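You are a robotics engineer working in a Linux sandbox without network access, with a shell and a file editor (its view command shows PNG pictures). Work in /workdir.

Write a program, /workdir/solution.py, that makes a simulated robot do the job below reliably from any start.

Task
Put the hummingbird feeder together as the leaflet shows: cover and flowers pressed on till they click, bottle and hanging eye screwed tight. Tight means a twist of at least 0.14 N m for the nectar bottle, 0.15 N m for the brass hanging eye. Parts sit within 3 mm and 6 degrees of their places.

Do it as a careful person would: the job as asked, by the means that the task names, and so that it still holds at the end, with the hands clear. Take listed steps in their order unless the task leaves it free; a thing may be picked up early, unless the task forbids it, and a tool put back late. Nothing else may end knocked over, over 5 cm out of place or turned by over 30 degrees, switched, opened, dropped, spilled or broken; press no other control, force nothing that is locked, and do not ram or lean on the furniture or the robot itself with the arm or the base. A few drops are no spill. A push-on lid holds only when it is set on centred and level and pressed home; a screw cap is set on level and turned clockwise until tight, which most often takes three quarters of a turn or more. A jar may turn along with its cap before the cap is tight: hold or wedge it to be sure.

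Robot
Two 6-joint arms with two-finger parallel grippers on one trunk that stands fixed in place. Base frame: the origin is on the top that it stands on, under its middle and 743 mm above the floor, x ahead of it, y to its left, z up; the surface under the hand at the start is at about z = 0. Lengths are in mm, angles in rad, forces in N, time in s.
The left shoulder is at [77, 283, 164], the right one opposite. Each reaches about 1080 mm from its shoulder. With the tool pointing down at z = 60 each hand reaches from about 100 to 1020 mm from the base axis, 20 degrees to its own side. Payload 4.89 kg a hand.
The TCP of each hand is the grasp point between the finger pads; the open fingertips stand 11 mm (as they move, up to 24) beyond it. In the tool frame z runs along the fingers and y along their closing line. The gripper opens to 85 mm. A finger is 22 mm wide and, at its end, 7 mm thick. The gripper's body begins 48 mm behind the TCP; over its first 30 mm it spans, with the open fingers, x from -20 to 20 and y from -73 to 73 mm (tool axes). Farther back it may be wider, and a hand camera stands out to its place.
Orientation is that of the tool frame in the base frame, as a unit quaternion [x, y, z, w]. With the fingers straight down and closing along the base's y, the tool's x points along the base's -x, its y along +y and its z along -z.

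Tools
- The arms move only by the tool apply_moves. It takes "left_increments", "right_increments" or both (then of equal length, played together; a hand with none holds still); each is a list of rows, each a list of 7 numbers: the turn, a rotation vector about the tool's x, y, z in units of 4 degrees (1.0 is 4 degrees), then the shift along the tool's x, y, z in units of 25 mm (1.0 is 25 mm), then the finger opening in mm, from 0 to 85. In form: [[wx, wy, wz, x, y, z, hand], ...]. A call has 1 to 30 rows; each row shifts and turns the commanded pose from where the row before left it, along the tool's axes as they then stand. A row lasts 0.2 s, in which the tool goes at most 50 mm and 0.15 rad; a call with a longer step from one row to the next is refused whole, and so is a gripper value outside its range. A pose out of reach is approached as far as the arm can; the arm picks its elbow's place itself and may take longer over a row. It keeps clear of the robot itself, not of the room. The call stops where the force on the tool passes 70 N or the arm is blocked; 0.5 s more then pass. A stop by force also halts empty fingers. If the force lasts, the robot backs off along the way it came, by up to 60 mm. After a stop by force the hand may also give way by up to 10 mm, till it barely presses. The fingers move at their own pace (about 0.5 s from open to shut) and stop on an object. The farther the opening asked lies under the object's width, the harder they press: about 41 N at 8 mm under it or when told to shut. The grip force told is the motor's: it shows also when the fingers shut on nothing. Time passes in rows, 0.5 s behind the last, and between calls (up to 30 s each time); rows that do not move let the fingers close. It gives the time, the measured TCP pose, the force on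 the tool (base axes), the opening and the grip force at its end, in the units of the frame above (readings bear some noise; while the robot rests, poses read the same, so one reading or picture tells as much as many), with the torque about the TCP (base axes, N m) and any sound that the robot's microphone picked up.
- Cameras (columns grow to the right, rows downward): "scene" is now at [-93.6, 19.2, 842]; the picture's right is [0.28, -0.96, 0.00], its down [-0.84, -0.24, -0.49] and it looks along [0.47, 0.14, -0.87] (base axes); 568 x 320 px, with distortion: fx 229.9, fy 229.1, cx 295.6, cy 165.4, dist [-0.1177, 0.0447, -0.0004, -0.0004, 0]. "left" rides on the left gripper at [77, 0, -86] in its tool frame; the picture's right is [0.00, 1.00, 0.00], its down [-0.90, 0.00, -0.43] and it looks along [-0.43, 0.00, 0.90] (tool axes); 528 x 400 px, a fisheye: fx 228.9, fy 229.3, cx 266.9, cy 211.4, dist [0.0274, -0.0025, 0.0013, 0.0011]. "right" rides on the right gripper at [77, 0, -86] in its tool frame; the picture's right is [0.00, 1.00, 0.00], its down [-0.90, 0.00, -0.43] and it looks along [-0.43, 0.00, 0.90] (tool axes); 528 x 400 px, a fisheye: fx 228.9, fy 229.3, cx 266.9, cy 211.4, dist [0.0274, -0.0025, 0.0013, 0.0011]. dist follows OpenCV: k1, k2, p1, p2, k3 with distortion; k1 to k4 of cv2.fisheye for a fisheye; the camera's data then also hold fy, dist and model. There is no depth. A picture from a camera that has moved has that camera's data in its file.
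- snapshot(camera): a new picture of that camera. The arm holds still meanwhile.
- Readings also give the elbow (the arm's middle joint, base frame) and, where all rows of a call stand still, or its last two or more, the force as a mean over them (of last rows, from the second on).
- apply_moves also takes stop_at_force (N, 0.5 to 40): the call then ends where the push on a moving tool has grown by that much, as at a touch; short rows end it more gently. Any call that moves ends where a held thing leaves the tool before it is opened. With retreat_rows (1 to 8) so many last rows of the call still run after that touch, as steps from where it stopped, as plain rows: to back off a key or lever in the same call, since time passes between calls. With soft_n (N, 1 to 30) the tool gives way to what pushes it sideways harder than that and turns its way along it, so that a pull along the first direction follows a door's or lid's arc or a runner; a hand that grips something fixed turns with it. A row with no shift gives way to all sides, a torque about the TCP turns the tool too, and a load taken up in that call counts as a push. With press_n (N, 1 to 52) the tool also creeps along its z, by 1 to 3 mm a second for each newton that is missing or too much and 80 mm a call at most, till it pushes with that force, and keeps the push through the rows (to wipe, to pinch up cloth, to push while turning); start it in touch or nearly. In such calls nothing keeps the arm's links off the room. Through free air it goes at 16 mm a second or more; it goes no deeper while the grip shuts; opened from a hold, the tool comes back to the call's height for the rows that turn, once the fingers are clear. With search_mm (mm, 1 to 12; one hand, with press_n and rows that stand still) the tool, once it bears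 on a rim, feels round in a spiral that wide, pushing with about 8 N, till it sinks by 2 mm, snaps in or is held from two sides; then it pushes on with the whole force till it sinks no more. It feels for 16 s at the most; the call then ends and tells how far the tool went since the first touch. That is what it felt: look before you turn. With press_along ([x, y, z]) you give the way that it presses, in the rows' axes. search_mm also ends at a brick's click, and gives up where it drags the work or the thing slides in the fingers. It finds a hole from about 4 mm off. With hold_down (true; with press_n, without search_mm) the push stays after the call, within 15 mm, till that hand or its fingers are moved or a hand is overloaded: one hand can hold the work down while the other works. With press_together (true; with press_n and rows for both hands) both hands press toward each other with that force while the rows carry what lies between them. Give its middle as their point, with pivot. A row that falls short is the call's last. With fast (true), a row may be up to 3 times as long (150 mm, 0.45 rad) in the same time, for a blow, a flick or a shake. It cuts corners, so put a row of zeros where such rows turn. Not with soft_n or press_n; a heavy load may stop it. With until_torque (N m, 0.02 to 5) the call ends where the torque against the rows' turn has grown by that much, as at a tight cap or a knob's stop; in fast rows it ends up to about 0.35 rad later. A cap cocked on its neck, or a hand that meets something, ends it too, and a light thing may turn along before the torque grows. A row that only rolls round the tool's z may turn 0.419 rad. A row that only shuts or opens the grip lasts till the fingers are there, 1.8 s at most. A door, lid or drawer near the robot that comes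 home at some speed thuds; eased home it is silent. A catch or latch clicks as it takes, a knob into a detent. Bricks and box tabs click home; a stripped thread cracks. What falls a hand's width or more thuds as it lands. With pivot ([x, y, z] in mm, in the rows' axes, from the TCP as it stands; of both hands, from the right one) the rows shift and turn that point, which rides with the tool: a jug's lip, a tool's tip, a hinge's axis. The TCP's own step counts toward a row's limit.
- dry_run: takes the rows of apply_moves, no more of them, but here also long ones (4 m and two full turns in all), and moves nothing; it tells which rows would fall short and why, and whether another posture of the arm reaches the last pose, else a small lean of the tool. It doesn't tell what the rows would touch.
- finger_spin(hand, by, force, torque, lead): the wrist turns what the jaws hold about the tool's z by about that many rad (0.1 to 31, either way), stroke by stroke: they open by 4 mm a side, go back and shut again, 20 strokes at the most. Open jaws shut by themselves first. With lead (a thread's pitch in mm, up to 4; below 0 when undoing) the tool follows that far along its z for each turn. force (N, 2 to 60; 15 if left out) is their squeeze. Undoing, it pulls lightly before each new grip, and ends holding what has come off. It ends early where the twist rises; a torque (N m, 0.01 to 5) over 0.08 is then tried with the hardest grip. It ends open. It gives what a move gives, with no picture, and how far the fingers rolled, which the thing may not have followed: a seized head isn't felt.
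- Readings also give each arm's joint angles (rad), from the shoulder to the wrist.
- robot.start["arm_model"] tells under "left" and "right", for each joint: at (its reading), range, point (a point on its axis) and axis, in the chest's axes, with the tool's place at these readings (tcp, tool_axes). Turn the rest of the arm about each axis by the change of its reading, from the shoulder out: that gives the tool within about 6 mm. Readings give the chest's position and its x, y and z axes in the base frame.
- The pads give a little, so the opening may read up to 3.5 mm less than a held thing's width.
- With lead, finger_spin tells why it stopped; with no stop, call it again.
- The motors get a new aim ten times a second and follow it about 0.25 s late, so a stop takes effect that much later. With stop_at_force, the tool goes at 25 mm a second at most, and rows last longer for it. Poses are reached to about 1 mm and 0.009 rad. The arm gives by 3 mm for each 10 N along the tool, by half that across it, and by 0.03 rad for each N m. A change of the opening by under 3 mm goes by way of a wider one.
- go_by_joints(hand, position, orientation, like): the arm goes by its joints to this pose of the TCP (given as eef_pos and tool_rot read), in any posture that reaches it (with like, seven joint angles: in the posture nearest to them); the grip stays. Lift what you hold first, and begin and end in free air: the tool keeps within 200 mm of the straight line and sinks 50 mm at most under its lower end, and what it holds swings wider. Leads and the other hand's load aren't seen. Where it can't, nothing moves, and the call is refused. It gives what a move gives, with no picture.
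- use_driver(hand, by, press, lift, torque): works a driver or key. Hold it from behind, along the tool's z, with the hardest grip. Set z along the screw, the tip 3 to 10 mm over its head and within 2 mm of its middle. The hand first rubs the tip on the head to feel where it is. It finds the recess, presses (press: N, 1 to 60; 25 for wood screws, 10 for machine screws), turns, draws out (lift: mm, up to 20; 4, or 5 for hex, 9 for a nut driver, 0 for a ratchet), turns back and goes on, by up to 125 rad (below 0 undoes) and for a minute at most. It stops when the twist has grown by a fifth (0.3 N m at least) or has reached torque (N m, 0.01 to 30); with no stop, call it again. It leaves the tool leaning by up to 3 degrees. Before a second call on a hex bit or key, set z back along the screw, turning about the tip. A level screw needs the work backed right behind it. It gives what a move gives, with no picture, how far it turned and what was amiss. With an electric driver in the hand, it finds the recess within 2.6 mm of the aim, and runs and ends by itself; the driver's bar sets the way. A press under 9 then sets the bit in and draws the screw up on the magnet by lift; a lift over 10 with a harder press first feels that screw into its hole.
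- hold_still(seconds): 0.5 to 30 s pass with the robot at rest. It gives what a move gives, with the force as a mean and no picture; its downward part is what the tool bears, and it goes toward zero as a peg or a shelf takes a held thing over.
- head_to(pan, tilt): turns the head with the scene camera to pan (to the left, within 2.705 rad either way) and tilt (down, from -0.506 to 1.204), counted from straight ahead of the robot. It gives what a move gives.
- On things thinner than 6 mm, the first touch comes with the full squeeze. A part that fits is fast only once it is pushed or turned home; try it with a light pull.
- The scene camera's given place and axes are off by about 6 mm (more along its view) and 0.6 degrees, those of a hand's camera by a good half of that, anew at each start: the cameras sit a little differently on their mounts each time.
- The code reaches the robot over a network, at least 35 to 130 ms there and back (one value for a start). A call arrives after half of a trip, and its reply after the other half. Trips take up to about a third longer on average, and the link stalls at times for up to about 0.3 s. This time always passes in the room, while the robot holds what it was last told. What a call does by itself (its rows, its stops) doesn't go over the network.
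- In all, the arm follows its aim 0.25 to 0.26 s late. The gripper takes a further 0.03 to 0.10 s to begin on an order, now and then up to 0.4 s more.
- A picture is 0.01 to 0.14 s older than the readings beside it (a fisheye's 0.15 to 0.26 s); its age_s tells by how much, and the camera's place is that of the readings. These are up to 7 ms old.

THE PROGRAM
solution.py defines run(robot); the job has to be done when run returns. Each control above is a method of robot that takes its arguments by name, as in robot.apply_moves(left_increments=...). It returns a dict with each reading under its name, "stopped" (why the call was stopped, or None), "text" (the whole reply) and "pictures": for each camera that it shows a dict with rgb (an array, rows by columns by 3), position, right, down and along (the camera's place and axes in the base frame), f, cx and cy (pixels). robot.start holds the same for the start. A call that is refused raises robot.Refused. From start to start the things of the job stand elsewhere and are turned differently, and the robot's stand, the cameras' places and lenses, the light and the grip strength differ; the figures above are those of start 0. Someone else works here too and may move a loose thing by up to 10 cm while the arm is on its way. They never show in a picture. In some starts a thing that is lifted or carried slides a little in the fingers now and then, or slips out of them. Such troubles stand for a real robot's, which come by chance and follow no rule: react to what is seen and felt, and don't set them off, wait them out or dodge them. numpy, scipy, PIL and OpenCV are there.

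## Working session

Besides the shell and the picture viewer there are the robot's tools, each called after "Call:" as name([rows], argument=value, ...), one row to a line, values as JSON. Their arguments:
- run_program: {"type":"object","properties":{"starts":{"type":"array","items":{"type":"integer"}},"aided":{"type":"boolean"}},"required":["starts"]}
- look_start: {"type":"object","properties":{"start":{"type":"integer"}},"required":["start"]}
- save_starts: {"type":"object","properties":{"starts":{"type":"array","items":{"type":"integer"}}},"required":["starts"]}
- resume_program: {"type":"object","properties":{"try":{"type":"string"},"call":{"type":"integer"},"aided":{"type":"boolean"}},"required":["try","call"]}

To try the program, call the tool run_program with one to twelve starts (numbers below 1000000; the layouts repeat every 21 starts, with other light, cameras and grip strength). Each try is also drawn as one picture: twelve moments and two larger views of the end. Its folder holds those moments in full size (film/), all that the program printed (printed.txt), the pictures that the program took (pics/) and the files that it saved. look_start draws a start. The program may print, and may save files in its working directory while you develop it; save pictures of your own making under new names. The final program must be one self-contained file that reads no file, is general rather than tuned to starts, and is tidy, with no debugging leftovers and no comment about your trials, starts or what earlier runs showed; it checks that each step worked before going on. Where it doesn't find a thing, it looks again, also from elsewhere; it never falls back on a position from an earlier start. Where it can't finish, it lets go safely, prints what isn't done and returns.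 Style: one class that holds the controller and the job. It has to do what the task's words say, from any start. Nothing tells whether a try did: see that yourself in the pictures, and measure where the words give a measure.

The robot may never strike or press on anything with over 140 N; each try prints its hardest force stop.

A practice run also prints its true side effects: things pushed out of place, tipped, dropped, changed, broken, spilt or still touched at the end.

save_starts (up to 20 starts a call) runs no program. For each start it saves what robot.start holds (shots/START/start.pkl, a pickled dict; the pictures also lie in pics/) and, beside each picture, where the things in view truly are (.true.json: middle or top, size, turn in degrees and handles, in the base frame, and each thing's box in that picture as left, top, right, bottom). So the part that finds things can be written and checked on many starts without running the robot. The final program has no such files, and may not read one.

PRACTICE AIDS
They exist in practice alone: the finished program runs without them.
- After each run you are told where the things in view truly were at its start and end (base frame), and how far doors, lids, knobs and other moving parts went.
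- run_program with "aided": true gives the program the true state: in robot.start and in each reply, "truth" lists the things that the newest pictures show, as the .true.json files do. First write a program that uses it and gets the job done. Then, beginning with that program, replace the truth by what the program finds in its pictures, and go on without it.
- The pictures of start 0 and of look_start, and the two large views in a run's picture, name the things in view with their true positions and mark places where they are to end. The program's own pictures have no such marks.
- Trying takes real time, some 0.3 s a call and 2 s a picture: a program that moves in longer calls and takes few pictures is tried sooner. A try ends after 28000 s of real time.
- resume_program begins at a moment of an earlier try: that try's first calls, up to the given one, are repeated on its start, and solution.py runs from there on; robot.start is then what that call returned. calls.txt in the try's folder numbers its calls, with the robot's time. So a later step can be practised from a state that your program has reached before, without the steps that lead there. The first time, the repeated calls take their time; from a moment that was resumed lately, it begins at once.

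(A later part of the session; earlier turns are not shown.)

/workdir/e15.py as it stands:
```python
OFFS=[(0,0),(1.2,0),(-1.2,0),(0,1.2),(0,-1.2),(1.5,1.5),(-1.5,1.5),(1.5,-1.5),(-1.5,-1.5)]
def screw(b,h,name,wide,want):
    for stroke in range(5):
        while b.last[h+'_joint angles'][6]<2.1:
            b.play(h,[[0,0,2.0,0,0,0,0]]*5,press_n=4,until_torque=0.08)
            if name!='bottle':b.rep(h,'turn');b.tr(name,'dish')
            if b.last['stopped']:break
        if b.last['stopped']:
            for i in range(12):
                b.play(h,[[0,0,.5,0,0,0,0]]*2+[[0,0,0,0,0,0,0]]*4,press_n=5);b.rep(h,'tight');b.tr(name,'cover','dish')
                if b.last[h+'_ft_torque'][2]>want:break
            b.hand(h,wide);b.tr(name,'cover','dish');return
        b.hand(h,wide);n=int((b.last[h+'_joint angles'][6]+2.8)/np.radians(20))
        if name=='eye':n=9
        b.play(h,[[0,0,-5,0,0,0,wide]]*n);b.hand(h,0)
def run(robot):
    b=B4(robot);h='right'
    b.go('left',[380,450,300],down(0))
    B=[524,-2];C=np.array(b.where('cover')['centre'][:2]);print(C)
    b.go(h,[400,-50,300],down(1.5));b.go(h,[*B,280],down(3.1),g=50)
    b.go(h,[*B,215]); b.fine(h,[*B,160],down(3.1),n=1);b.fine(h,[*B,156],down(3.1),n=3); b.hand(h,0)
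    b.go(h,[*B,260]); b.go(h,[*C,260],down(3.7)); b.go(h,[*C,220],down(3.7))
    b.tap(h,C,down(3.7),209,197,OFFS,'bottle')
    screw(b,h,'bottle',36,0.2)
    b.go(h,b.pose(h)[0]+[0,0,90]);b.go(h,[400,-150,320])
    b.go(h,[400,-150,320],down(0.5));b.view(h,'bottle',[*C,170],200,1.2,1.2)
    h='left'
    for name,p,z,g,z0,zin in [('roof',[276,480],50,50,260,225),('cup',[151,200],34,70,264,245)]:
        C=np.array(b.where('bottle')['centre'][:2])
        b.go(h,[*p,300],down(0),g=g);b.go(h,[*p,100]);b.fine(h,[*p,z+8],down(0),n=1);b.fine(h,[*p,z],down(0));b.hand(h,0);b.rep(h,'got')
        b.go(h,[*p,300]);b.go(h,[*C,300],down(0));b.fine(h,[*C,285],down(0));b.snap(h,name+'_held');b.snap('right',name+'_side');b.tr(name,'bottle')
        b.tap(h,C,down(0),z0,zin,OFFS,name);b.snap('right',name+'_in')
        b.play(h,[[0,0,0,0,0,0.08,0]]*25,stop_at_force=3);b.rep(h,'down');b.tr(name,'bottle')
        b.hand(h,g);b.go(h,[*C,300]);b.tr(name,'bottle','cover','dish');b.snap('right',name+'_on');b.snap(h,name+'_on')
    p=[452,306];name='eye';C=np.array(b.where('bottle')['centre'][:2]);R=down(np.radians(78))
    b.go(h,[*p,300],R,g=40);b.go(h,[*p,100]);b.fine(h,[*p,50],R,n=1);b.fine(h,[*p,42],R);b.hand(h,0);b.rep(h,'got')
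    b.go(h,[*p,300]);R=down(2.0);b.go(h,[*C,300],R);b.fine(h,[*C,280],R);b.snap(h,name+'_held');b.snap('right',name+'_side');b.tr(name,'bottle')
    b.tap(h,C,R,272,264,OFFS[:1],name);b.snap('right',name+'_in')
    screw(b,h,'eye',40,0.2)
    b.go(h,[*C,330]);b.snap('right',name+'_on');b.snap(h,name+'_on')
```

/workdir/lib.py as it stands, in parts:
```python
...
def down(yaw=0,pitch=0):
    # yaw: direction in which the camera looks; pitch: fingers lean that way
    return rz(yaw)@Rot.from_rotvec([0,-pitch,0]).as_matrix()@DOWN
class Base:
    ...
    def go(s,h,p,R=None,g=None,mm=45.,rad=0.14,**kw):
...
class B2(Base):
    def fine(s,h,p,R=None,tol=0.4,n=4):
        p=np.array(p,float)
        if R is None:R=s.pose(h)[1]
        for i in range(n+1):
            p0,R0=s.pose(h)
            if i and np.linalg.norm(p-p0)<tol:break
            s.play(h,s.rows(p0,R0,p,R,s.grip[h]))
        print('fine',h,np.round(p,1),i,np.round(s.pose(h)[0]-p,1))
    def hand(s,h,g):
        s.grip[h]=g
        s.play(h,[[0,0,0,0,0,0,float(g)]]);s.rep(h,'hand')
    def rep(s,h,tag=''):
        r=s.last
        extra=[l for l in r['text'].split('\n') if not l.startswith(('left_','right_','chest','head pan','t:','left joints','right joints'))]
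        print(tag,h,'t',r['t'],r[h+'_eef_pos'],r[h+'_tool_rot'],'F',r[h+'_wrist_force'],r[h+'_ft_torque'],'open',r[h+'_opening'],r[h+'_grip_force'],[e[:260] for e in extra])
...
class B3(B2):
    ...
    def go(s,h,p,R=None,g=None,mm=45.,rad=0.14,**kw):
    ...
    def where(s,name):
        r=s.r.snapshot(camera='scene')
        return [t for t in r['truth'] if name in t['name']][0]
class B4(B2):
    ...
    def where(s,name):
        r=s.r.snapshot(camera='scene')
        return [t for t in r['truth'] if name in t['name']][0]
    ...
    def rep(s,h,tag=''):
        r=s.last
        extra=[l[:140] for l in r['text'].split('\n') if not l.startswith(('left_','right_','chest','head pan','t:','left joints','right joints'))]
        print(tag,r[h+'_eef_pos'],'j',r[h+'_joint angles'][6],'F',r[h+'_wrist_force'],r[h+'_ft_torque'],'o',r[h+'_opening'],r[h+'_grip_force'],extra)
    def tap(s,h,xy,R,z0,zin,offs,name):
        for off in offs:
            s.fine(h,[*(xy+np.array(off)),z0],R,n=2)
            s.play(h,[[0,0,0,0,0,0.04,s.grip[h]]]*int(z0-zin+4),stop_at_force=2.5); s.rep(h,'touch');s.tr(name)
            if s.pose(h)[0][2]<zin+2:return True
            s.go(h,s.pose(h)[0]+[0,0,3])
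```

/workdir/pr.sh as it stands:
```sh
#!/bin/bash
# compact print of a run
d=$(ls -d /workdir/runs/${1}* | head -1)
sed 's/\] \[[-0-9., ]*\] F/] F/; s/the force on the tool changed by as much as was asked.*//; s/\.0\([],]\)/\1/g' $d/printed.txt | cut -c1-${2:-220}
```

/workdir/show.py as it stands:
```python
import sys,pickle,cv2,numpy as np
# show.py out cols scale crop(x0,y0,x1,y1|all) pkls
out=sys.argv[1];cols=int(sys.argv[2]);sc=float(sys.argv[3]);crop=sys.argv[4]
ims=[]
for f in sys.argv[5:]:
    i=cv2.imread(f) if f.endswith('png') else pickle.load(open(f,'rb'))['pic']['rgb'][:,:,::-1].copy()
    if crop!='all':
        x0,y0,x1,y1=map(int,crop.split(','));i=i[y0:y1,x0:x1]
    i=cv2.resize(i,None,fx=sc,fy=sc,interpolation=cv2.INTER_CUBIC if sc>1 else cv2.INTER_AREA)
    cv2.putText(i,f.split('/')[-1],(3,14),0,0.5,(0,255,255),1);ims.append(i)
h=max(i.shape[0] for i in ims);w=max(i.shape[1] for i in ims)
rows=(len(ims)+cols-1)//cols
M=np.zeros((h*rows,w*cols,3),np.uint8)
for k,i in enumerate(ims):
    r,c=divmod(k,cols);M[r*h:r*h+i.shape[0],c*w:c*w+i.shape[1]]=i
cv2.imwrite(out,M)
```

```bash
cd /workdir && ./pr.sh 018 180 | grep -v "^fine\|^hand" | head -90; python3 show.py v/a.png 6 0.95 90,0,430,400 runs/018_start0/*.pkl
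```

```text
[300. 101.]
touch [300.4, 102.8, 190.7] j -2.798 F [0.4, -0.3, 0.4] [0, 0.01, 0] o 0.0 23.2 []
   T [('bottle', [523, -6, 96], 153, 0, [0, 192])]
tight [301, 102.8, 74] j -2.625 F [-0.2, -1.2, 5.7] [-0.03, 0.01, 0.02] o 0.0 30.6 []
   T [('bottle', [523, -6, 96], 153, 0, [0, 192]), ('cover', [288, 110, 37], -66, 0, [23, 50]), ('dish', [288, 110, 15], -163, 0, [0, 30])]
tight [301.1, 102.9, 74] j -2.55 F [-1.1, -0.7, 6] [-0.04, -0.01, 0.06] o 0.0 30.7 []
   T [('bottle', [523, -6, 96], 153, 0, [0, 192]), ('cover', [288, 110, 37], -66, 0, [23, 50]), ('dish', [288, 110, 15], -163, 0, [0, 30])]
tight [301.2, 102.9, 74] j -2.48 F [-0.5, -1, 6.6] [-0.01, -0.01, -0.02] o 0.0 30.9 []
   T [('bottle', [523, -6, 96], 153, 0, [0, 192]), ('cover', [288, 110, 37], -66, 0, [23, 50]), ('dish', [288, 110, 15], -163, 0, [0, 30])]
tight [301.3, 102.9, 74] j -2.409 F [-0.2, -0.6, 5.4] [-0.02, -0.01, 0] o 0.0 30.4 []
   T [('bottle', [523, -6, 96], 153, 0, [0, 192]), ('cover', [288, 111, 37], -66, 0, [23, 50]), ('dish', [288, 110, 15], -163, 0, [0, 30])]
tight [301.4, 103, 74] j -2.344 F [-0.2, -0.4, 4.5] [0.04, 0, -0.02] o 0.0 30.9 []
   T [('bottle', [523, -6, 96], 153, 0, [0, 192]), ('cover', [288, 111, 37], -66, 0, [23, 50]), ('dish', [288, 110, 15], -163, 0, [0, 30])]
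tight [301.4, 102.9, 74] j -2.271 F [-0.3, -0.2, 4.1] [-0.04, -0.01, -0.02] o 0.0 31.2 []
   T [('bottle', [523, -6, 96], 153, 0, [0, 192]), ('cover', [288, 111, 37], -66, 0, [23, 50]), ('dish', [288, 110, 15], -163, 0, [0, 30])]
tight [301.1, 102.6, 74] j -2.203 F [-0.7, -0.5, 3.3] [0.01, -0.03, 0.01] o 0.0 31.5 []
   T [('bottle', [523, -6, 96], 153, 0, [0, 192]), ('cover', [288, 111, 37], -66, 0, [23, 50]), ('dish', [288, 110, 15], -163, 0, [0, 30])]
tight [301.3, 102.8, 74] j -2.138 F [-0.1, -1.2, 3] [0.02, -0.01, 0] o 0.0 32.1 []
   T [('bottle', [523, -6, 96], 153, 0, [0, 192]), ('cover', [288, 111, 37], -66, 0, [23, 50]), ('dish', [288, 110, 15], -163, 0, [0, 30])]
tight [301.2, 102.7, 74] j -2.065 F [0.1, -0.5, 4.8] [-0.06, 0.03, -0.01] o 0.0 30.7 []
   T [('bottle', [523, -6, 96], 153, 0, [0, 192]), ('cover', [288, 111, 37], -66, 0, [23, 50]), ('dish', [288, 110, 15], -163, 0, [0, 30])]
tight [301.5, 102.9, 74] j -1.993 F [-0.3, -1.1, 6] [-0.02, -0.01, 0.03] o 0.0 30.8 []
   T [('bottle', [523, -6, 96], 153, 0, [0, 192]), ('cover', [288, 111, 37], -66, 0, [23, 50]), ('dish', [288, 110, 15], -163, 0, [0, 30])]
tight [301.3, 103, 74] j -1.922 F [-0.1, -0.4, 3.6] [-0.02, 0.01, 0.04] o 0.0 30.7 []
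   T [('bottle', [523, -6, 96], 153, 0, [0, 192]), ('cover', [288, 111, 37], -66, 0, [23, 50]), ('dish', [288, 110, 15], -163, 0, [0, 30])]
tight [301.1, 102.9, 74] j -1.857 F [-0.9, -0.3, 3.9] [-0.04, 0.02, 0.01] o 0.0 30.7 []
   T [('bottle', [523, -6, 96], 153, 0, [0, 192]), ('cover', [288, 111, 37], -66, 0, [23, 50]), ('dish', [288, 110, 15], -163, 0, [0, 30])]
   T [('bottle', [523, -6, 96], 153, 0, [0, 192]), ('cover', [288, 110, 37], -66, 0, [23, 50]), ('dish', [288, 110, 15], -163, 0, [0, 30])]
got [275.9, 479.3, 54.4] j -0.913 F [-1.2, 0.7, 0.4] [0.04, -0.01, -0.02] o 25.5 40.6 []
   T [('roof', [524, -5, 249], -10, 0, [231, 267]), ('bottle', [523, -6, 96], 153, 0, [0, 192])]
touch [522.5, -8, 226.6] j 0.532 F [-0.5, -0.4, 0] [0.02, 0.01, 0.01] o 25.5 41.3 ["stopped in row 7 (left hand): 
   T [('roof', [523, -8, 190], -10, 0, [172, 207])]
down [522.5, -6.9, 226.2] j 0.531 F [0.3, 0.4, 0.1] [0.03, 0.01, -0.02] o 25.5 40.6 ["stopped in row 2 (left hand): 
   T [('roof', [523, -7, 189], -10, 0, [171, 207]), ('bottle', [523, -6, 96], 153, 0, [0, 192])]
   T [('roof', [523, -6, 140], -11, 0, [122, 157]), ('bottle', [523, -6, 96], 154, 0, [0, 192]), ('cover', [288, 110, 37], -66, 0, [23, 50]), ('dish', [288, 110, 15], -163, 0, [0, 
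got [151.4, 200.3, 40.3] j 0.583 F [-0.9, 0.5, 0.2] [0, 0.02, -0.03] o 48.1 40.0 []
   T [('cup', [522, -6, 258], -59, 1, [244, 272]), ('bottle', [523, -6, 96], 154, 0, [0, 192])]
touch [522.5, -6.3, 240.5] j 0.529 F [0.5, 1.4, -0.2] [0.01, 0.02, -0.02] o 48.1 40.2 []
   T [('cup', [522, -6, 214], -59, 1, [200, 229])]
down [523.2, -7.4, 232.2] j 0.531 F [0.2, 0.1, 0.1] [0, 0, 0.01] o 48.1 40.7 ["stopped in row 6 (left hand): 
   T [('cup', [522, -7, 206], -59, 1, [192, 220]), ('bottle', [523, -6, 96], 154, 0, [0, 192])]
   T [('cup', [399, -213, 14], 11, 0, [0, 28]), ('bottle', [523, -6, 96], 154, 0, [0, 192]), ('cover', [288, 110, 37], -66, 0, [23, 50]), ('dish', [288, 110, 15], -163, 0, [0, 30])
got [451.4, 306.1, 42.5] j 1.311 F [-1, -0.1, -0.2] [0, -0.03, 0.02] o 5.9 39.7 []
   T [('eye', [524, -7, 259], 114, 3, [236, 283]), ('bottle', [523, -6, 96], 154, 0, [0, 192])]
touch [523, -5, 259.7] j 2.536 F [0.8, -0.3, -0.9] [0.01, 0, 0.02] o 5.9 39.8 []
   T [('eye', [524, -6, 240], 115, 4, [216, 263])]
```

View /workdir/v/a.png

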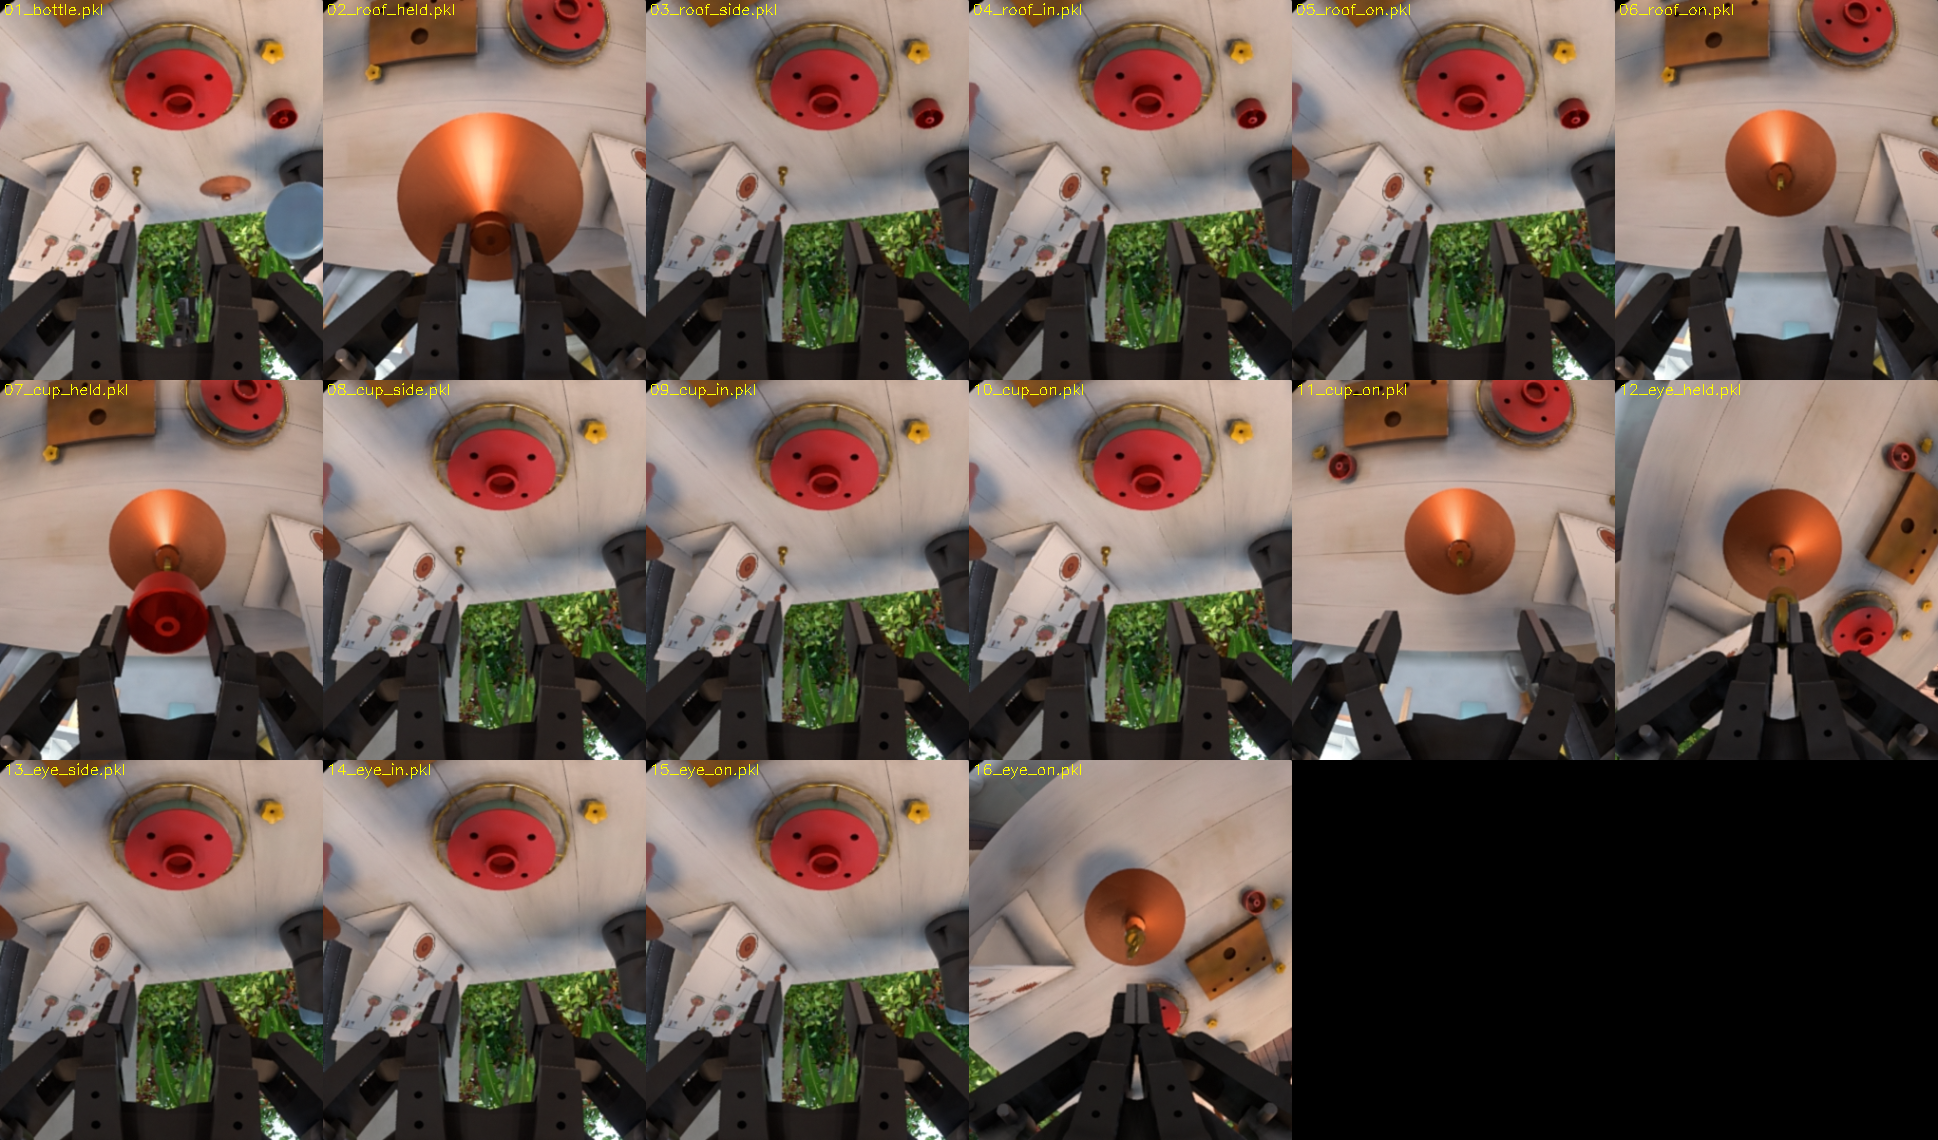

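```bash
cd /workdir && ./pr.sh 018 180 | head -6;  ./pr.sh 018 180 | grep -B3 "^got"; cat runs/018_start0/calls.txt | sed -n 31,50p
```

```text
[300. 101.]
fine right [524.  -2. 160.] 1 [-0.7 -0.7  1.2]
fine right [524.  -2. 156.] 1 [ 0.1 -0.2  0.1]
hand [524, -2.2, 156.5] j -2.58 F [-0.8, 0.5, 1] [0.03, 0.02, 0.01] o 24.0 40.8 []
fine right [300. 101. 209.] 2 [ 0.6  0.3 -1.2]
touch [300.4, 102.8, 190.7] j -2.798 F [0.4, -0.3, 0.4] [0, 0.01, 0] o 0.0 23.2 []
fine left [276. 480.  58.] 1 [ 1.1 -0.3 -1.4]
fine left [276. 480.  50.] 4 [-0.1 -0.7  4.4]
hand [275.9, 479.3, 54.4] j -0.913 F [-1.2, 0.7, 0.4] [0.04, -0.01, -0.02] o 25.5 40.6 []
got [275.9, 479.3, 54.4] j -0.913 F [-1.2, 0.7, 0.4] [0.04, -0.01, -0.02] o 25.5 40.6 []
--
fine left [151. 200.  42.] 1 [0.3 0.3 0.2]
fine left [151. 200.  34.] 4 [0.3 0.3 5.9]
hand [151.4, 200.3, 40.3] j 0.583 F [-0.9, 0.5, 0.2] [0, 0.02, -0.03] o 48.1 40.0 []
got [151.4, 200.3, 40.3] j 0.583 F [-0.9, 0.5, 0.2] [0, 0.02, -0.03] o 48.1 40.0 []
--
fine left [452. 306.  50.] 1 [-0.1 -0.9 -0.1]
fine left [452. 306.  42.] 4 [-0.7  0.   0.6]
hand [451.4, 306.1, 42.5] j 1.311 F [-1, -0.1, -0.2] [0, -0.03, 0.02] o 5.9 39.7 []
got [451.4, 306.1, 42.5] j 1.311 F [-1, -0.1, -0.2] [0, -0.03, 0.02] o 5.9 39.7 []
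31 34.0 s apply_moves
32 36.5 s apply_moves
33 36.6 s snapshot
34 39.4 s apply_moves
35 42.4 s apply_moves
36 43.4 s apply_moves
37 44.5 s apply_moves
38 45.3 s apply_moves
39 46.1 s apply_moves
40 47.6 s apply_moves
41 48.8 s apply_moves
42 49.6 s apply_moves
43 51.5 s apply_moves
44 52.3 s apply_moves
45 53.1 s apply_moves
46 53.9 s apply_moves
47 57.7 s apply_moves
48 57.9 s snapshot
49 59.5 s apply_moves
50 61.1 s apply_moves
```

View /workdir/runs/018_start0/film.png

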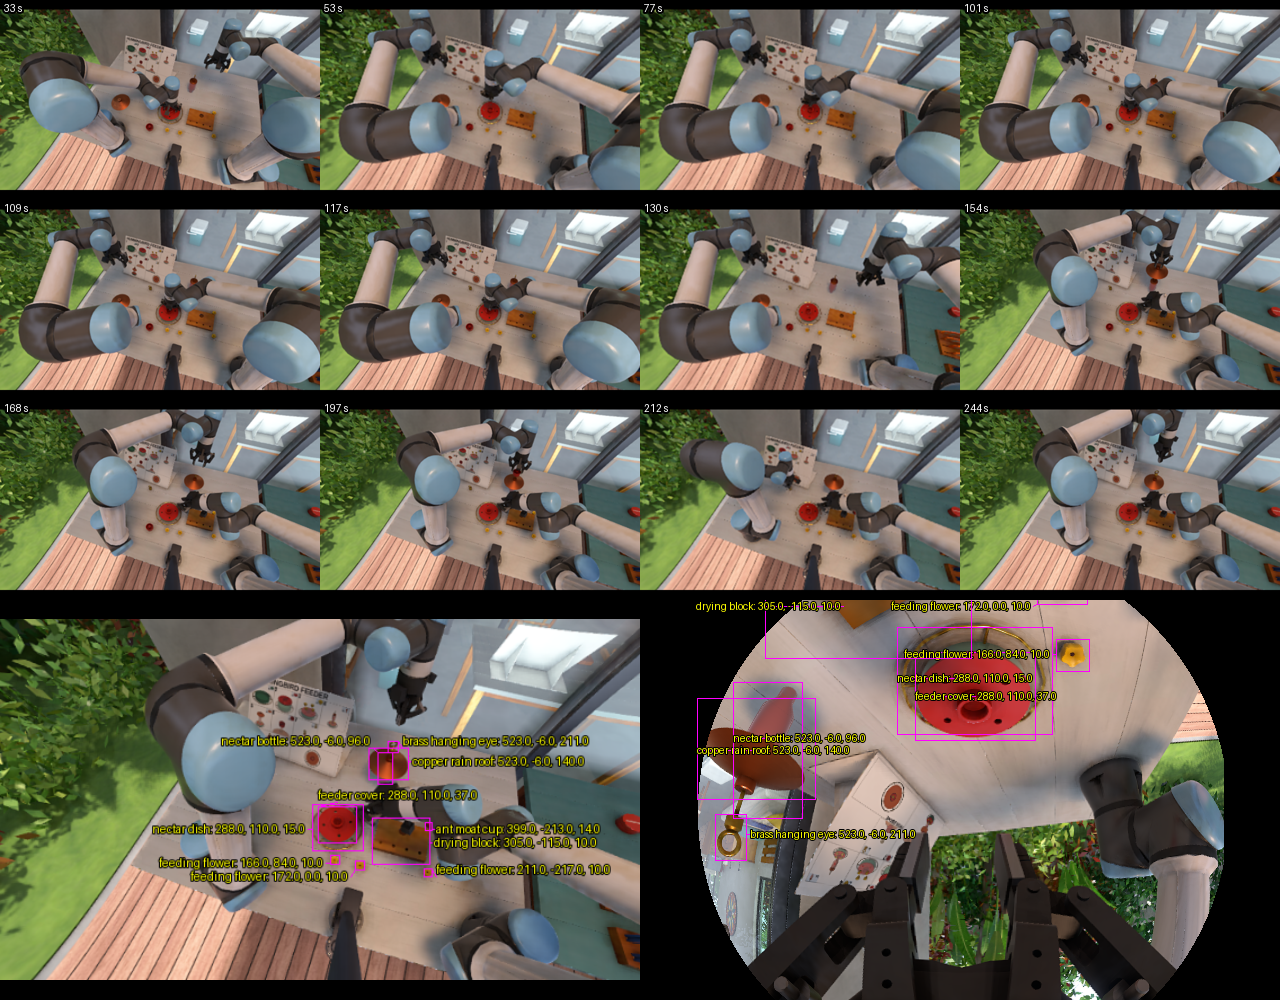

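```bash
cd /workdir
python3 - <<'E'
s=open('e15.py').read()
s=s.replace("while b.last[h+'_joint angles'][6]<2.1","while SG[h]*b.last[h+'_joint angles'][6]<2.1").replace("int((b.last[h+'_joint angles'][6]+2.8)","int((SG[h]*b.last[h+'_joint angles'][6]+2.8)")
s="SG={'left':-1,'right':1}\n"+s
s=s.replace("""    b.go(h,[*B,215]); b.fine(h,[*B,160],down(3.1),n=1);b.fine(h,[*B,156],down(3.1),n=3); b.hand(h,0)
    b.go(h,[*B,260]); b.go""","""    for k in range(3):
        B=b.where('bottle')['centre'][:2]
        b.go(h,[*B,215],g=50); b.fine(h,[*B,160],down(3.1),n=1);b.fine(h,[*B,156],down(3.1),n=3); b.hand(h,0)
        b.go(h,[*B,175],mm=10);b.rep(h,'lift');b.go(h,[*B,230],mm=20);b.rep(h,'lift')
        if b.last[h+'_opening']>20:break
    b.go""").replace("[*C,260],down(3.7))","[*C,230],down(3.7),mm=25)")
s=s.replace("('roof',[276,480],50,50,260,225),('cup',[151,200],34,70,264,245)","('roof',[276,480],54,50,266,250),('cup',[151,200],40,70,269,258)")
s=s.replace("b.tap(h,C,R,272,264,OFFS[:1],name)","b.tap(h,C,R,272,263.5,OFFS,name)").replace("[[0,0,0,0,0,0.08,0]]*25","[[0,0,0,0,0,0.06,0]]*30")
open('e15.py','w').write(s)
E
cat lib.py e15.py > solution.py
```

```text
(no output)
```

Call:
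resume_program(try="008_start0", call=31, aided=true)

```text
start 0: the program ran to its end; ended at 331 s after 287 calls; force stops 0; side effects: hb hanger is still touched; picture: runs/019_start0/film.png
truly, at the start (base frame, mm): nectar dish middle [300.0, 100.0, 15.0], turned -178.0 degrees; copper rain roof middle [276.0, 480.0, 18.0], turned -10.0 degrees; ant moat cup middle [151.0, 200.0, 14.0], turned -59.0 degrees; feeder cover middle [296.0, 287.0, 14.0], turned -81.0 degrees; feeding flower middle [166.0, 84.0, 10.0], turned 171.0 degrees; feeding flower middle [379.0, -200.0, 10.0], turned -152.0 degrees; feeding flower middle [211.0, -217.0, 10.0], turned 135.0 degrees; feeding flower middle [172.0, 0.0, 10.0], turned 2.0 degrees; nectar bottle middle [524.0, -2.0, 96.0], turned 149.0 degrees; brass hanging eye middle [452.0, 306.0, 23.0], turned 78.0 degrees; leaflet middle [613.0, 370.0, 133.0], turned -98.0 degrees; drying block middle [305.0, -115.0, 10.0], turned -90.0 degrees
truly, at the end (base frame, mm): nectar dish middle [299.0, 102.0, 15.0], turned -177.0 degrees; copper rain roof middle [481.0, 50.0, 18.0], turned 52.0 degrees; ant moat cup middle [39.0, 143.0, 14.0], turned -104.0 degrees; feeder cover middle [301.0, 101.0, 108.0], turned -81.0 degrees; feeding flower middle [166.0, 84.0, 10.0], turned 171.0 degrees; feeding flower middle [379.0, -200.0, 10.0], turned -152.0 degrees; feeding flower middle [211.0, -217.0, 10.0], turned 135.0 degrees; feeding flower middle [172.0, 0.0, 10.0], turned 2.0 degrees; nectar bottle middle [301.0, 102.0, 201.0], turned -167.0 degrees; brass hanging eye middle [300.0, 102.0, 314.0], turned -166.0 degrees; drying block middle [305.0, -115.0, 10.0], turned -90.0 degrees
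03.0, 244.0], -165.0, 0, [221.0, 266.0]), ('dish', [299.0, 101.0, 15.0], -177.0, 0, [0.0, 30.0])]
hand [299.0, 103.0, 259.8] j -2.311 F [-0.1, 0.2, 0.7] [0.0, 0.0, 0.0] o 40.4 0.1 []
hand [299.9, 102.7, 261.3] j 0.836 F [-1.0, -1.2, 3.7] [0.03, 0.0, -0.01] o 5.8 40.2 []
turn [299.8, 102.8, 261.3] j 0.133 F [-0.2, -1.9, 3.6] [0.01, -0.01, 0.04] o 5.8 40.0 []
   T [('eye', [299.0, 103.0, 244.0], 155.0, 0, [221.0, 266.0]), ('dish', [299.0, 101.0, 15.0], -177.0, 0, [0.0, 30.0])]
turn [299.6, 102.3, 261.0] j -0.564 F [-1.2, -0.6, 3.4] [0.06, -0.01, 0.05] o 5.8 39.8 []
   T [('eye', [299.0, 103.0, 244.0], 115.0, 0, [221.0, 266.0]), ('dish', [299.0, 102.0, 15.0], -177.0, 0, [0.0, 30.0])]
turn [299.7, 102.4, 260.9] j -1.267 F [-0.1, -0.8, 2.7] [0.04, -0.02, 0.03] o 5.8 39.9 []
   T [('eye', [300.0, 103.0, 244.0], 74.0, 0, [221.0, 266.0]), ('dish', [299.0, 102.0, 15.0], -177.0, 0, [0.0, 30.0])]
turn [299.8, 102.5, 260.8] j -1.962 F [-2.4, -0.6, 3.5] [0.01, 0.13, 0.05] o 5.8 39.5 []
   T [('eye', [301.0, 103.0, 244.0], 35.0, 0, [221.0, 266.0]), ('dish', [299.0, 102.0, 15.0], -177.0, 0, [0.0, 30.0])]
turn [299.4, 102.8, 260.6] j -2.656 F [-0.8, 0.1, 4.7] [0.17, 0.31, 0.04] o 5.8 39.6 []
   T [('eye', [300.0, 103.0, 243.0], -5.0, 0, [221.0, 266.0]), ('dish', [299.0, 102.0, 15.0], -177.0, 0, [0.0, 30.0])]
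hand [299.9, 103.2, 259.3] j -2.66 F [-0.8, -1.2, -0.4] [0.05, -0.02, 0.02] o 40.0 0.1 []
hand [299.7, 102.1, 260.8] j 0.489 F [-0.5, 1.3, 6.0] [0.03, 0.01, 0.01] o 5.8 39.4 []
turn [299.8, 102.2, 260.7] j -0.215 F [-0.7, 0.4, 2.7] [0.04, 0.0, 0.02] o 5.8 40.1 []
   T [('eye', [300.0, 102.0, 243.0], -45.0, 0, [221.0, 266.0]), ('dish', [299.0, 102.0, 15.0], -177.0, 0, [0.0, 30.0])]
turn [300.0, 102.3, 260.6] j -0.913 F [0.0, 0.8, 3.2] [0.03, 0.02, 0.0] o 5.8 39.8 []
   T [('eye', [300.0, 102.0, 243.0], -85.0, 0, [221.0, 266.0]), ('dish', [299.0, 102.0, 15.0], -177.0, 0, [0.0, 30.0])]
turn [300.1, 102.2, 260.5] j -1.616 F [0.9, 0.8, 3.3] [-0.01, 0.03, 0.01] o 5.8 40.5 []
   T [('eye', [300.0, 102.0, 243.0], -126.0, 0, [220.0, 266.0]), ('dish', [299.0, 102.0, 15.0], -177.0, 0, [0.0, 30.0])]
turn [300.1, 102.0, 260.4] j -2.313 F [-0.5, 0.5, 4.0] [-0.05, 0.25, 0.0] o 5.8 40.0 []
   T [('eye', [300.0, 102.0, 243.0], -166.0, 0, [220.0, 265.0]), ('dish', [299.0, 102.0, 15.0], -177.0, 0, [0.0, 30.0])]
hand [300.2, 102.1, 259.0] j -2.307 F [-0.2, -0.5, 0.1] [0.0, 0.01, -0.02] o 40.0 0.1 []
hand [299.7, 101.2, 259.9] j 0.834 F [-0.6, -0.2, -0.3] [0.07, 0.0, -0.02] o 6.1 39.9 []
```

```bash
cd /workdir && ./pr.sh 019 170 | grep -v "^fine\|^hand" | head -100; python3 show.py v/a.png 6 0.95 90,0,430,400 runs/019_start0/*.pkl
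```

```text
[300. 101.]
lift [522.9, -2.1, 176.1] j -2.58 F [0, -0.4, -2.2] [-0.01, 0.01, 0.04] o 23.8 41.4 []
lift [523.3, -2.9, 229.5] j -2.581 F [-0.5, 0.4, -1.8] [-0.03, 0, 0] o 23.8 41.0 []
touch [300.2, 100.8, 197.1] j -2.796 F [-0.8, -1.3, -0.5] [0.07, 0.13, 0] o 23.8 41.1 ["stopped in row 15 (right hand): 
   T [('bottle', [300, 101, 136], -173, 0, [40, 232])]
tight [300.1, 100.8, 190.4] j 1.452 F [-1.1, -1.4, 4.3] [-0.01, 0.03, 0.15] o 23.6 40.8 []
   T [('bottle', [300, 101, 130], -159, 0, [34, 226]), ('cover', [300, 101, 37], -81, 0, [23, 50]), ('dish', [300, 101, 15], -178, 0, [0, 30])]
tight [300.1, 100.9, 190.4] j 1.522 F [-0.8, -1.4, 5] [0.01, 0.04, 0.15] o 23.6 40.5 []
   T [('bottle', [300, 101, 130], -163, 0, [34, 226]), ('cover', [300, 101, 37], -81, 0, [23, 50]), ('dish', [300, 101, 15], -178, 0, [0, 30])]
tight [300.1, 100.9, 190.4] j 1.59 F [-0.6, -1.3, 5.5] [-0.03, 0.03, 0.23] o 23.6 40.4 []
   T [('bottle', [300, 101, 130], -166, 0, [34, 226]), ('cover', [300, 101, 37], -81, 0, [23, 50]), ('dish', [300, 101, 15], -178, 0, [0, 30])]
   T [('bottle', [300, 101, 130], -166, 0, [34, 226]), ('cover', [300, 101, 37], -81, 0, [23, 50]), ('dish', [300, 101, 15], -178, 0, [0, 30])]
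got [276.7, 479.6, 54.3] j -0.902 F [-1.1, 0, -0.2] [-0.08, -0.01, 0] o 25.5 40.8 []
   T [('roof', [299, 100, 249], -11, 8, [221, 277]), ('bottle', [300, 101, 130], -166, 0, [34, 226])]
touch [300.3, 101.5, 266.1] j 0.585 F [2.8, 4.9, 2.7] [-0.06, -0.01, 0.11] o 26.7 41.2 ["stopped in row 5 (left hand): 
   T [('roof', [298, 98, 233], -12, 19, [188, 278])]
touch [300.7, 100.8, 266.6] j 0.59 F [1.8, 1.7, 1.2] [-0.09, -0.05, 0.15] o 26.3 40.8 ["stopped in row 5 (left hand): 
   T [('roof', [298, 98, 233], -15, 17, [192, 274])]
touch [298.9, 100.7, 266.2] j 0.585 F [2.7, 1.8, 2.1] [-0.1, -0.02, 0.14] o 25.4 40.6 ["stopped in row 3 (left hand): 
   T [('roof', [296, 98, 232], -19, 14, [195, 268])]
touch [299.4, 102.1, 266.1] j 0.586 F [0.8, -0.1, -0.1] [-0.04, 0.03, 0.05] o 25.1 38.8 ["stopped in row 4 (left hand): 
   T [('roof', [296, 99, 231], -21, 13, [196, 267])]
touch [300.3, 99.9, 265.4] j 0.586 F [0, 0.7, 0.3] [-0.04, -0.01, -0.02] o 25.1 38.6 ["stopped in row 4 (left hand): 
   T [('roof', [296, 97, 230], -22, 12, [195, 265])]
touch [300.6, 101.2, 263.7] j 0.586 F [-0.4, -0.3, -0.9] [-0.05, 0, 0.05] o 25.1 38.0 ["stopped in row 6 (left hand): 
   T [('roof', [297, 99, 229], -22, 12, [194, 263])]
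touch [299.5, 101.8, 262.6] j 0.574 F [-0.2, -0.1, 0.2] [0, 0.02, 0.01] o 25.1 37.9 ["stopped in row 5 (left hand): 
   T [('roof', [296, 99, 228], -23, 12, [193, 263])]
touch [301.3, 99.2, 264.1] j 0.592 F [-0.4, 0.8, -0.4] [0.01, 0.01, 0.02] o 25.1 37.7 ["stopped in row 5 (left hand): 
   T [('roof', [298, 97, 229], -22, 12, [194, 264])]
touch [298.9, 99.2, 263] j 0.585 F [0.7, 0.5, 0.4] [-0.03, -0.02, 0.04] o 25.1 38.2 ["stopped in row 5 (left hand): 
   T [('roof', [295, 97, 228], -23, 12, [193, 263])]
down [299.3, 98.1, 263.4] j 0.585 F [0, 0.7, -0.7] [-0.02, -0.01, 0] o 25.1 37.8 ["stopped in row 5 (left hand): 
   T [('roof', [295, 96, 228], -23, 12, [193, 263]), ('bottle', [300, 101, 130], -166, 0, [34, 226])]
   T [('roof', [171, 220, 21], 104, 151, [-39, 81]), ('bottle', [300, 101, 130], -166, 0, [34, 226]), ('cover', [300, 101, 37], -81, 0, [23, 50]), ('dish', [300, 101, 15]
got [151.6, 201.8, 45.9] j 0.632 F [-0.9, 5.1, 18.2] [1.87, 0.27, 0.06] o 43.2 30.8 []
   T [('cup', [39, 143, 14], -104, 0, [0, 28]), ('bottle', [299, 101, 131], -166, 0, [34, 227])]
touch [299.5, 101.6, 264.8] j 0.581 F [-1.2, 0.6, 0.4] [0.11, -0.04, 0.01] o 3.5 36.8 ["stopped in row 7 (left hand): 
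   T [('cup', [39, 143, 14], -104, 0, [0, 28])]
touch [301.2, 102.2, 255.5] j 0.579 F [0.2, 2, 0.8] [0.13, 0.01, -0.02] o 3.5 36.6 []
   T [('cup', [39, 143, 14], -104, 0, [0, 28])]
down [300.5, 102.1, 208] j 0.579 F [0.5, 1, -1] [0.05, 0.04, -0.02] o 3.1 36.1 []
   T [('cup', [39, 143, 14], -104, 0, [0, 28]), ('bottle', [297, 79, 141], -167, 11, [40, 242])]
   T [('cup', [39, 143, 14], -104, 0, [0, 28]), ('bottle', [300, 102, 131], -166, 0, [35, 227]), ('cover', [300, 102, 38], -81, 0, [24, 51]), ('dish', [299, 101, 15], -17
got [451.7, 306, 41.5] j 1.318 F [-0.5, 0.4, 0.5] [-0.01, -0.01, -0.01] o 5.9 40.2 []
   T [('eye', [300, 102, 261], 114, 0, [239, 284]), ('bottle', [300, 102, 131], -166, 0, [35, 227])]
touch [300.4, 101.3, 268.1] j 2.583 F [0, 0, -0.1] [-0.01, 0.03, 0.02] o 5.9 39.3 ["stopped in row 6 (left hand): 
   T [('eye', [301, 101, 249], 115, 1, [227, 272])]
touch [300, 101.5, 267.6] j 2.583 F [-0.5, 1.5, -0.1] [0.02, -0.02, -0.02] o 5.9 39.4 ["stopped in row 7 (left hand): 
   T [('eye', [300, 101, 249], 115, 1, [226, 271])]
touch [299.5, 102.6, 264.7] j 2.583 F [0.7, -0.9, 0.7] [0.01, 0.03, -0.01] o 5.9 39.7 ["stopped in row 11 (left hand): 
   T [('eye', [300, 102, 246], 115, 0, [223, 269])]
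turn [298.8, 103.1, 264.7] j 1.88 F [0.4, -0.9, 2.4] [0.02, 0.01, 0.03] o 5.9 39.9 []
   T [('eye', [299, 102, 246], 74, 0, [223, 268]), ('dish', [299, 101, 15], -177, 0, [0, 30])]
turn [298.9, 103.1, 264.6] j 1.18 F [0.9, -2.2, 3.8] [-0.06, -0.01, 0.02] o 5.9 39.6 []
   T [('eye', [298, 103, 246], 34, 0, [223, 268]), ('dish', [299, 101, 15], -177, 0, [0, 30])]
turn [299.3, 102.8, 264.5] j 0.482 F [0.3, -1.9, 3.1] [0.04, 0.02, 0.02] o 5.9 39.3 []
   T [('eye', [299, 102, 246], -5, 0, [223, 268]), ('dish', [299, 101, 15], -177, 0, [0, 30])]
turn [299, 102.9, 264.4] j -0.218 F [-0.3, -0.5, 3.5] [0.06, 0.05, 0.01] o 5.9 39.1 []
   T [('eye', [299, 103, 245], -46, 0, [223, 268]), ('dish', [299, 101, 15], -177, 0, [0, 30])]
turn [298.7, 102.3, 264] j -0.916 F [-0.5, -0.9, 4.1] [0.09, 0.01, 0.02] o 5.9 39.4 []
   T [('eye', [299, 103, 245], -86, 0, [223, 268]), ('dish', [299, 101, 15], -177, 0, [0, 30])]
turn [298.9, 102.5, 263.8] j -1.614 F [0.4, -0.6, 2.5] [0.09, 0.02, 0.04] o 5.9 39.0 []
   T [('eye', [299, 103, 245], -126, 0, [222, 268]), ('dish', [299, 101, 15], -177, 0, [0, 30])]
turn [298.7, 102.6, 263.5] j -2.307 F [-0.4, -1.6, 3] [0.04, 0.03, 0] o 5.9 40.1 []
   T [('eye', [299, 103, 245], -165, 0, [222, 267]), ('dish', [299, 101, 15], -177, 0, [0, 30])]
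turn [299.6, 102.4, 262.3] j 0.136 F [-0.9, 0.7, 3.2] [0.02, 0.06, 0.01] o 5.9 40.2 []
   T [('eye', [299, 103, 245], 155, 0, [222, 267]), ('dish', [299, 101, 15], -177, 0, [0, 30])]
turn [299.6, 102.4, 262.2] j -0.567 F [0.3, 0.6, 3.1] [0.02, 0.01, -0.01] o 5.9 39.8 []
   T [('eye', [299, 103, 245], 114, 0, [222, 267]), ('dish', [299, 101, 15], -177, 0, [0, 30])]
turn [299.6, 102.4, 262.1] j -1.264 F [-0.9, -0.9, 2.9] [0, 0.03, -0.01] o 5.9 39.5 []
   T [('eye', [300, 103, 245], 74, 0, [222, 267]), ('dish', [299, 101, 15], -177, 0, [0, 30])]
turn [299.6, 102.4, 261.9] j -1.96 F [-1.1, 0.1, 3.4] [0.07, 0.05, 0.03] o 5.9 39.9 []
   T [('eye', [300, 103, 244], 35, 0, [222, 267]), ('dish', [299, 101, 15], -177, 0, [0, 30])]
turn [299.5, 102.5, 261.8] j -2.66 F [-0.5, 0.4, 3.5] [0.02, 0.01, 0.06] o 5.9 40.0 []
   T [('eye', [300, 102, 244], -5, 0, [222, 267]), ('dish', [299, 101, 15], -177, 0, [0, 30])]
turn [299.4, 103.1, 262] j -0.22 F [-0.1, -1.6, 3.6] [-0.02, -0.01, 0] o 6.2 40.0 []
   T [('eye', [300, 103, 244], -46, 0, [222, 267]), ('dish', [299, 101, 15], -177, 0, [0, 30])]
turn [299.4, 102.6, 261.7] j -0.913 F [-0.9, -0.3, 5.3] [0.08, 0.04, -0.01] o 6.2 39.9 []
   T [('eye', [299, 102, 244], -85, 0, [221, 267]), ('dish', [299, 101, 15], -177, 0, [0, 30])]
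turn [299.3, 102.6, 261.6] j -1.613 F [0.1, -0.6, 3.6] [0.08, -0.02, 0] o 6.2 39.3 []
   T [('eye', [299, 102, 244], -125, 0, [221, 267]), ('dish', [299, 101, 15], -177, 0, [0, 30])]
turn [299.2, 102.7, 261.5] j -2.311 F [-0.4, -0.5, 3.9] [0.05, 0.01, 0.02] o 6.2 40.1 []
   T [('eye', [299, 103, 244], -165, 0, [221, 266]), ('dish', [299, 101, 15], -177, 0, [0, 30])]
turn [299.8, 102.8, 261.3] j 0.133 F [-0.2, -1.9, 3.6] [0.01, -0.01, 0.04] o 5.8 40.0 []
   T [('eye', [299, 103, 244], 155, 0, [221, 266]), ('dish', [299, 101, 15], -177, 0, [0, 30])]
turn [299.6, 102.3, 261] j -0.564 F [-1.2, -0.6, 3.4] [0.06, -0.01, 0.05] o 5.8 39.8 []
   T [('eye', [299, 103, 244], 115, 0, [221, 266]), ('dish', [299, 102, 15], -177, 0, [0, 30])]
turn [299.7, 102.4, 260.9] j -1.267 F [-0.1, -0.8, 2.7] [0.04, -0.02, 0.03] o 5.8 39.9 []
   T [('eye', [300, 103, 244], 74, 0, [221, 266]), ('dish', [299, 102, 15], -177, 0, [0, 30])]
turn [299.8, 102.5, 260.8] j -1.962 F [-2.4, -0.6, 3.5] [0.01, 0.13, 0.05] o 5.8 39.5 []
   T [('eye', [301, 103, 244], 35, 0, [221, 266]), ('dish', [299, 102, 15], -177, 0, [0, 30])]
turn [299.4, 102.8, 260.6] j -2.656 F [-0.8, 0.1, 4.7] [0.17, 0.31, 0.04] o 5.8 39.6 []
   T [('eye', [300, 103, 243], -5, 0, [221, 266]), ('dish', [299, 102, 15], -177, 0, [0, 30])]
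turn [299.8, 102.2, 260.7] j -0.215 F [-0.7, 0.4, 2.7] [0.04, 0, 0.02] o 5.8 40.1 []
   T [('eye', [300, 102, 243], -45, 0, [221, 266]), ('dish', [299, 102, 15], -177, 0, [0, 30])]
turn [300, 102.3, 260.6] j -0.913 F [0, 0.8, 3.2] [0.03, 0.02, 0] o 5.8 39.8 []
   T [('eye', [300, 102, 243], -85, 0, [221, 266]), ('dish', [299, 102, 15], -177, 0, [0, 30])]
turn [300.1, 102.2, 260.5] j -1.616 F [0.9, 0.8, 3.3] [-0.01, 0.03, 0.01] o 5.8 40.5 []
   T [('eye', [300, 102, 243], -126, 0, [220, 266]), ('dish', [299, 102, 15], -177, 0, [0, 30])]
```

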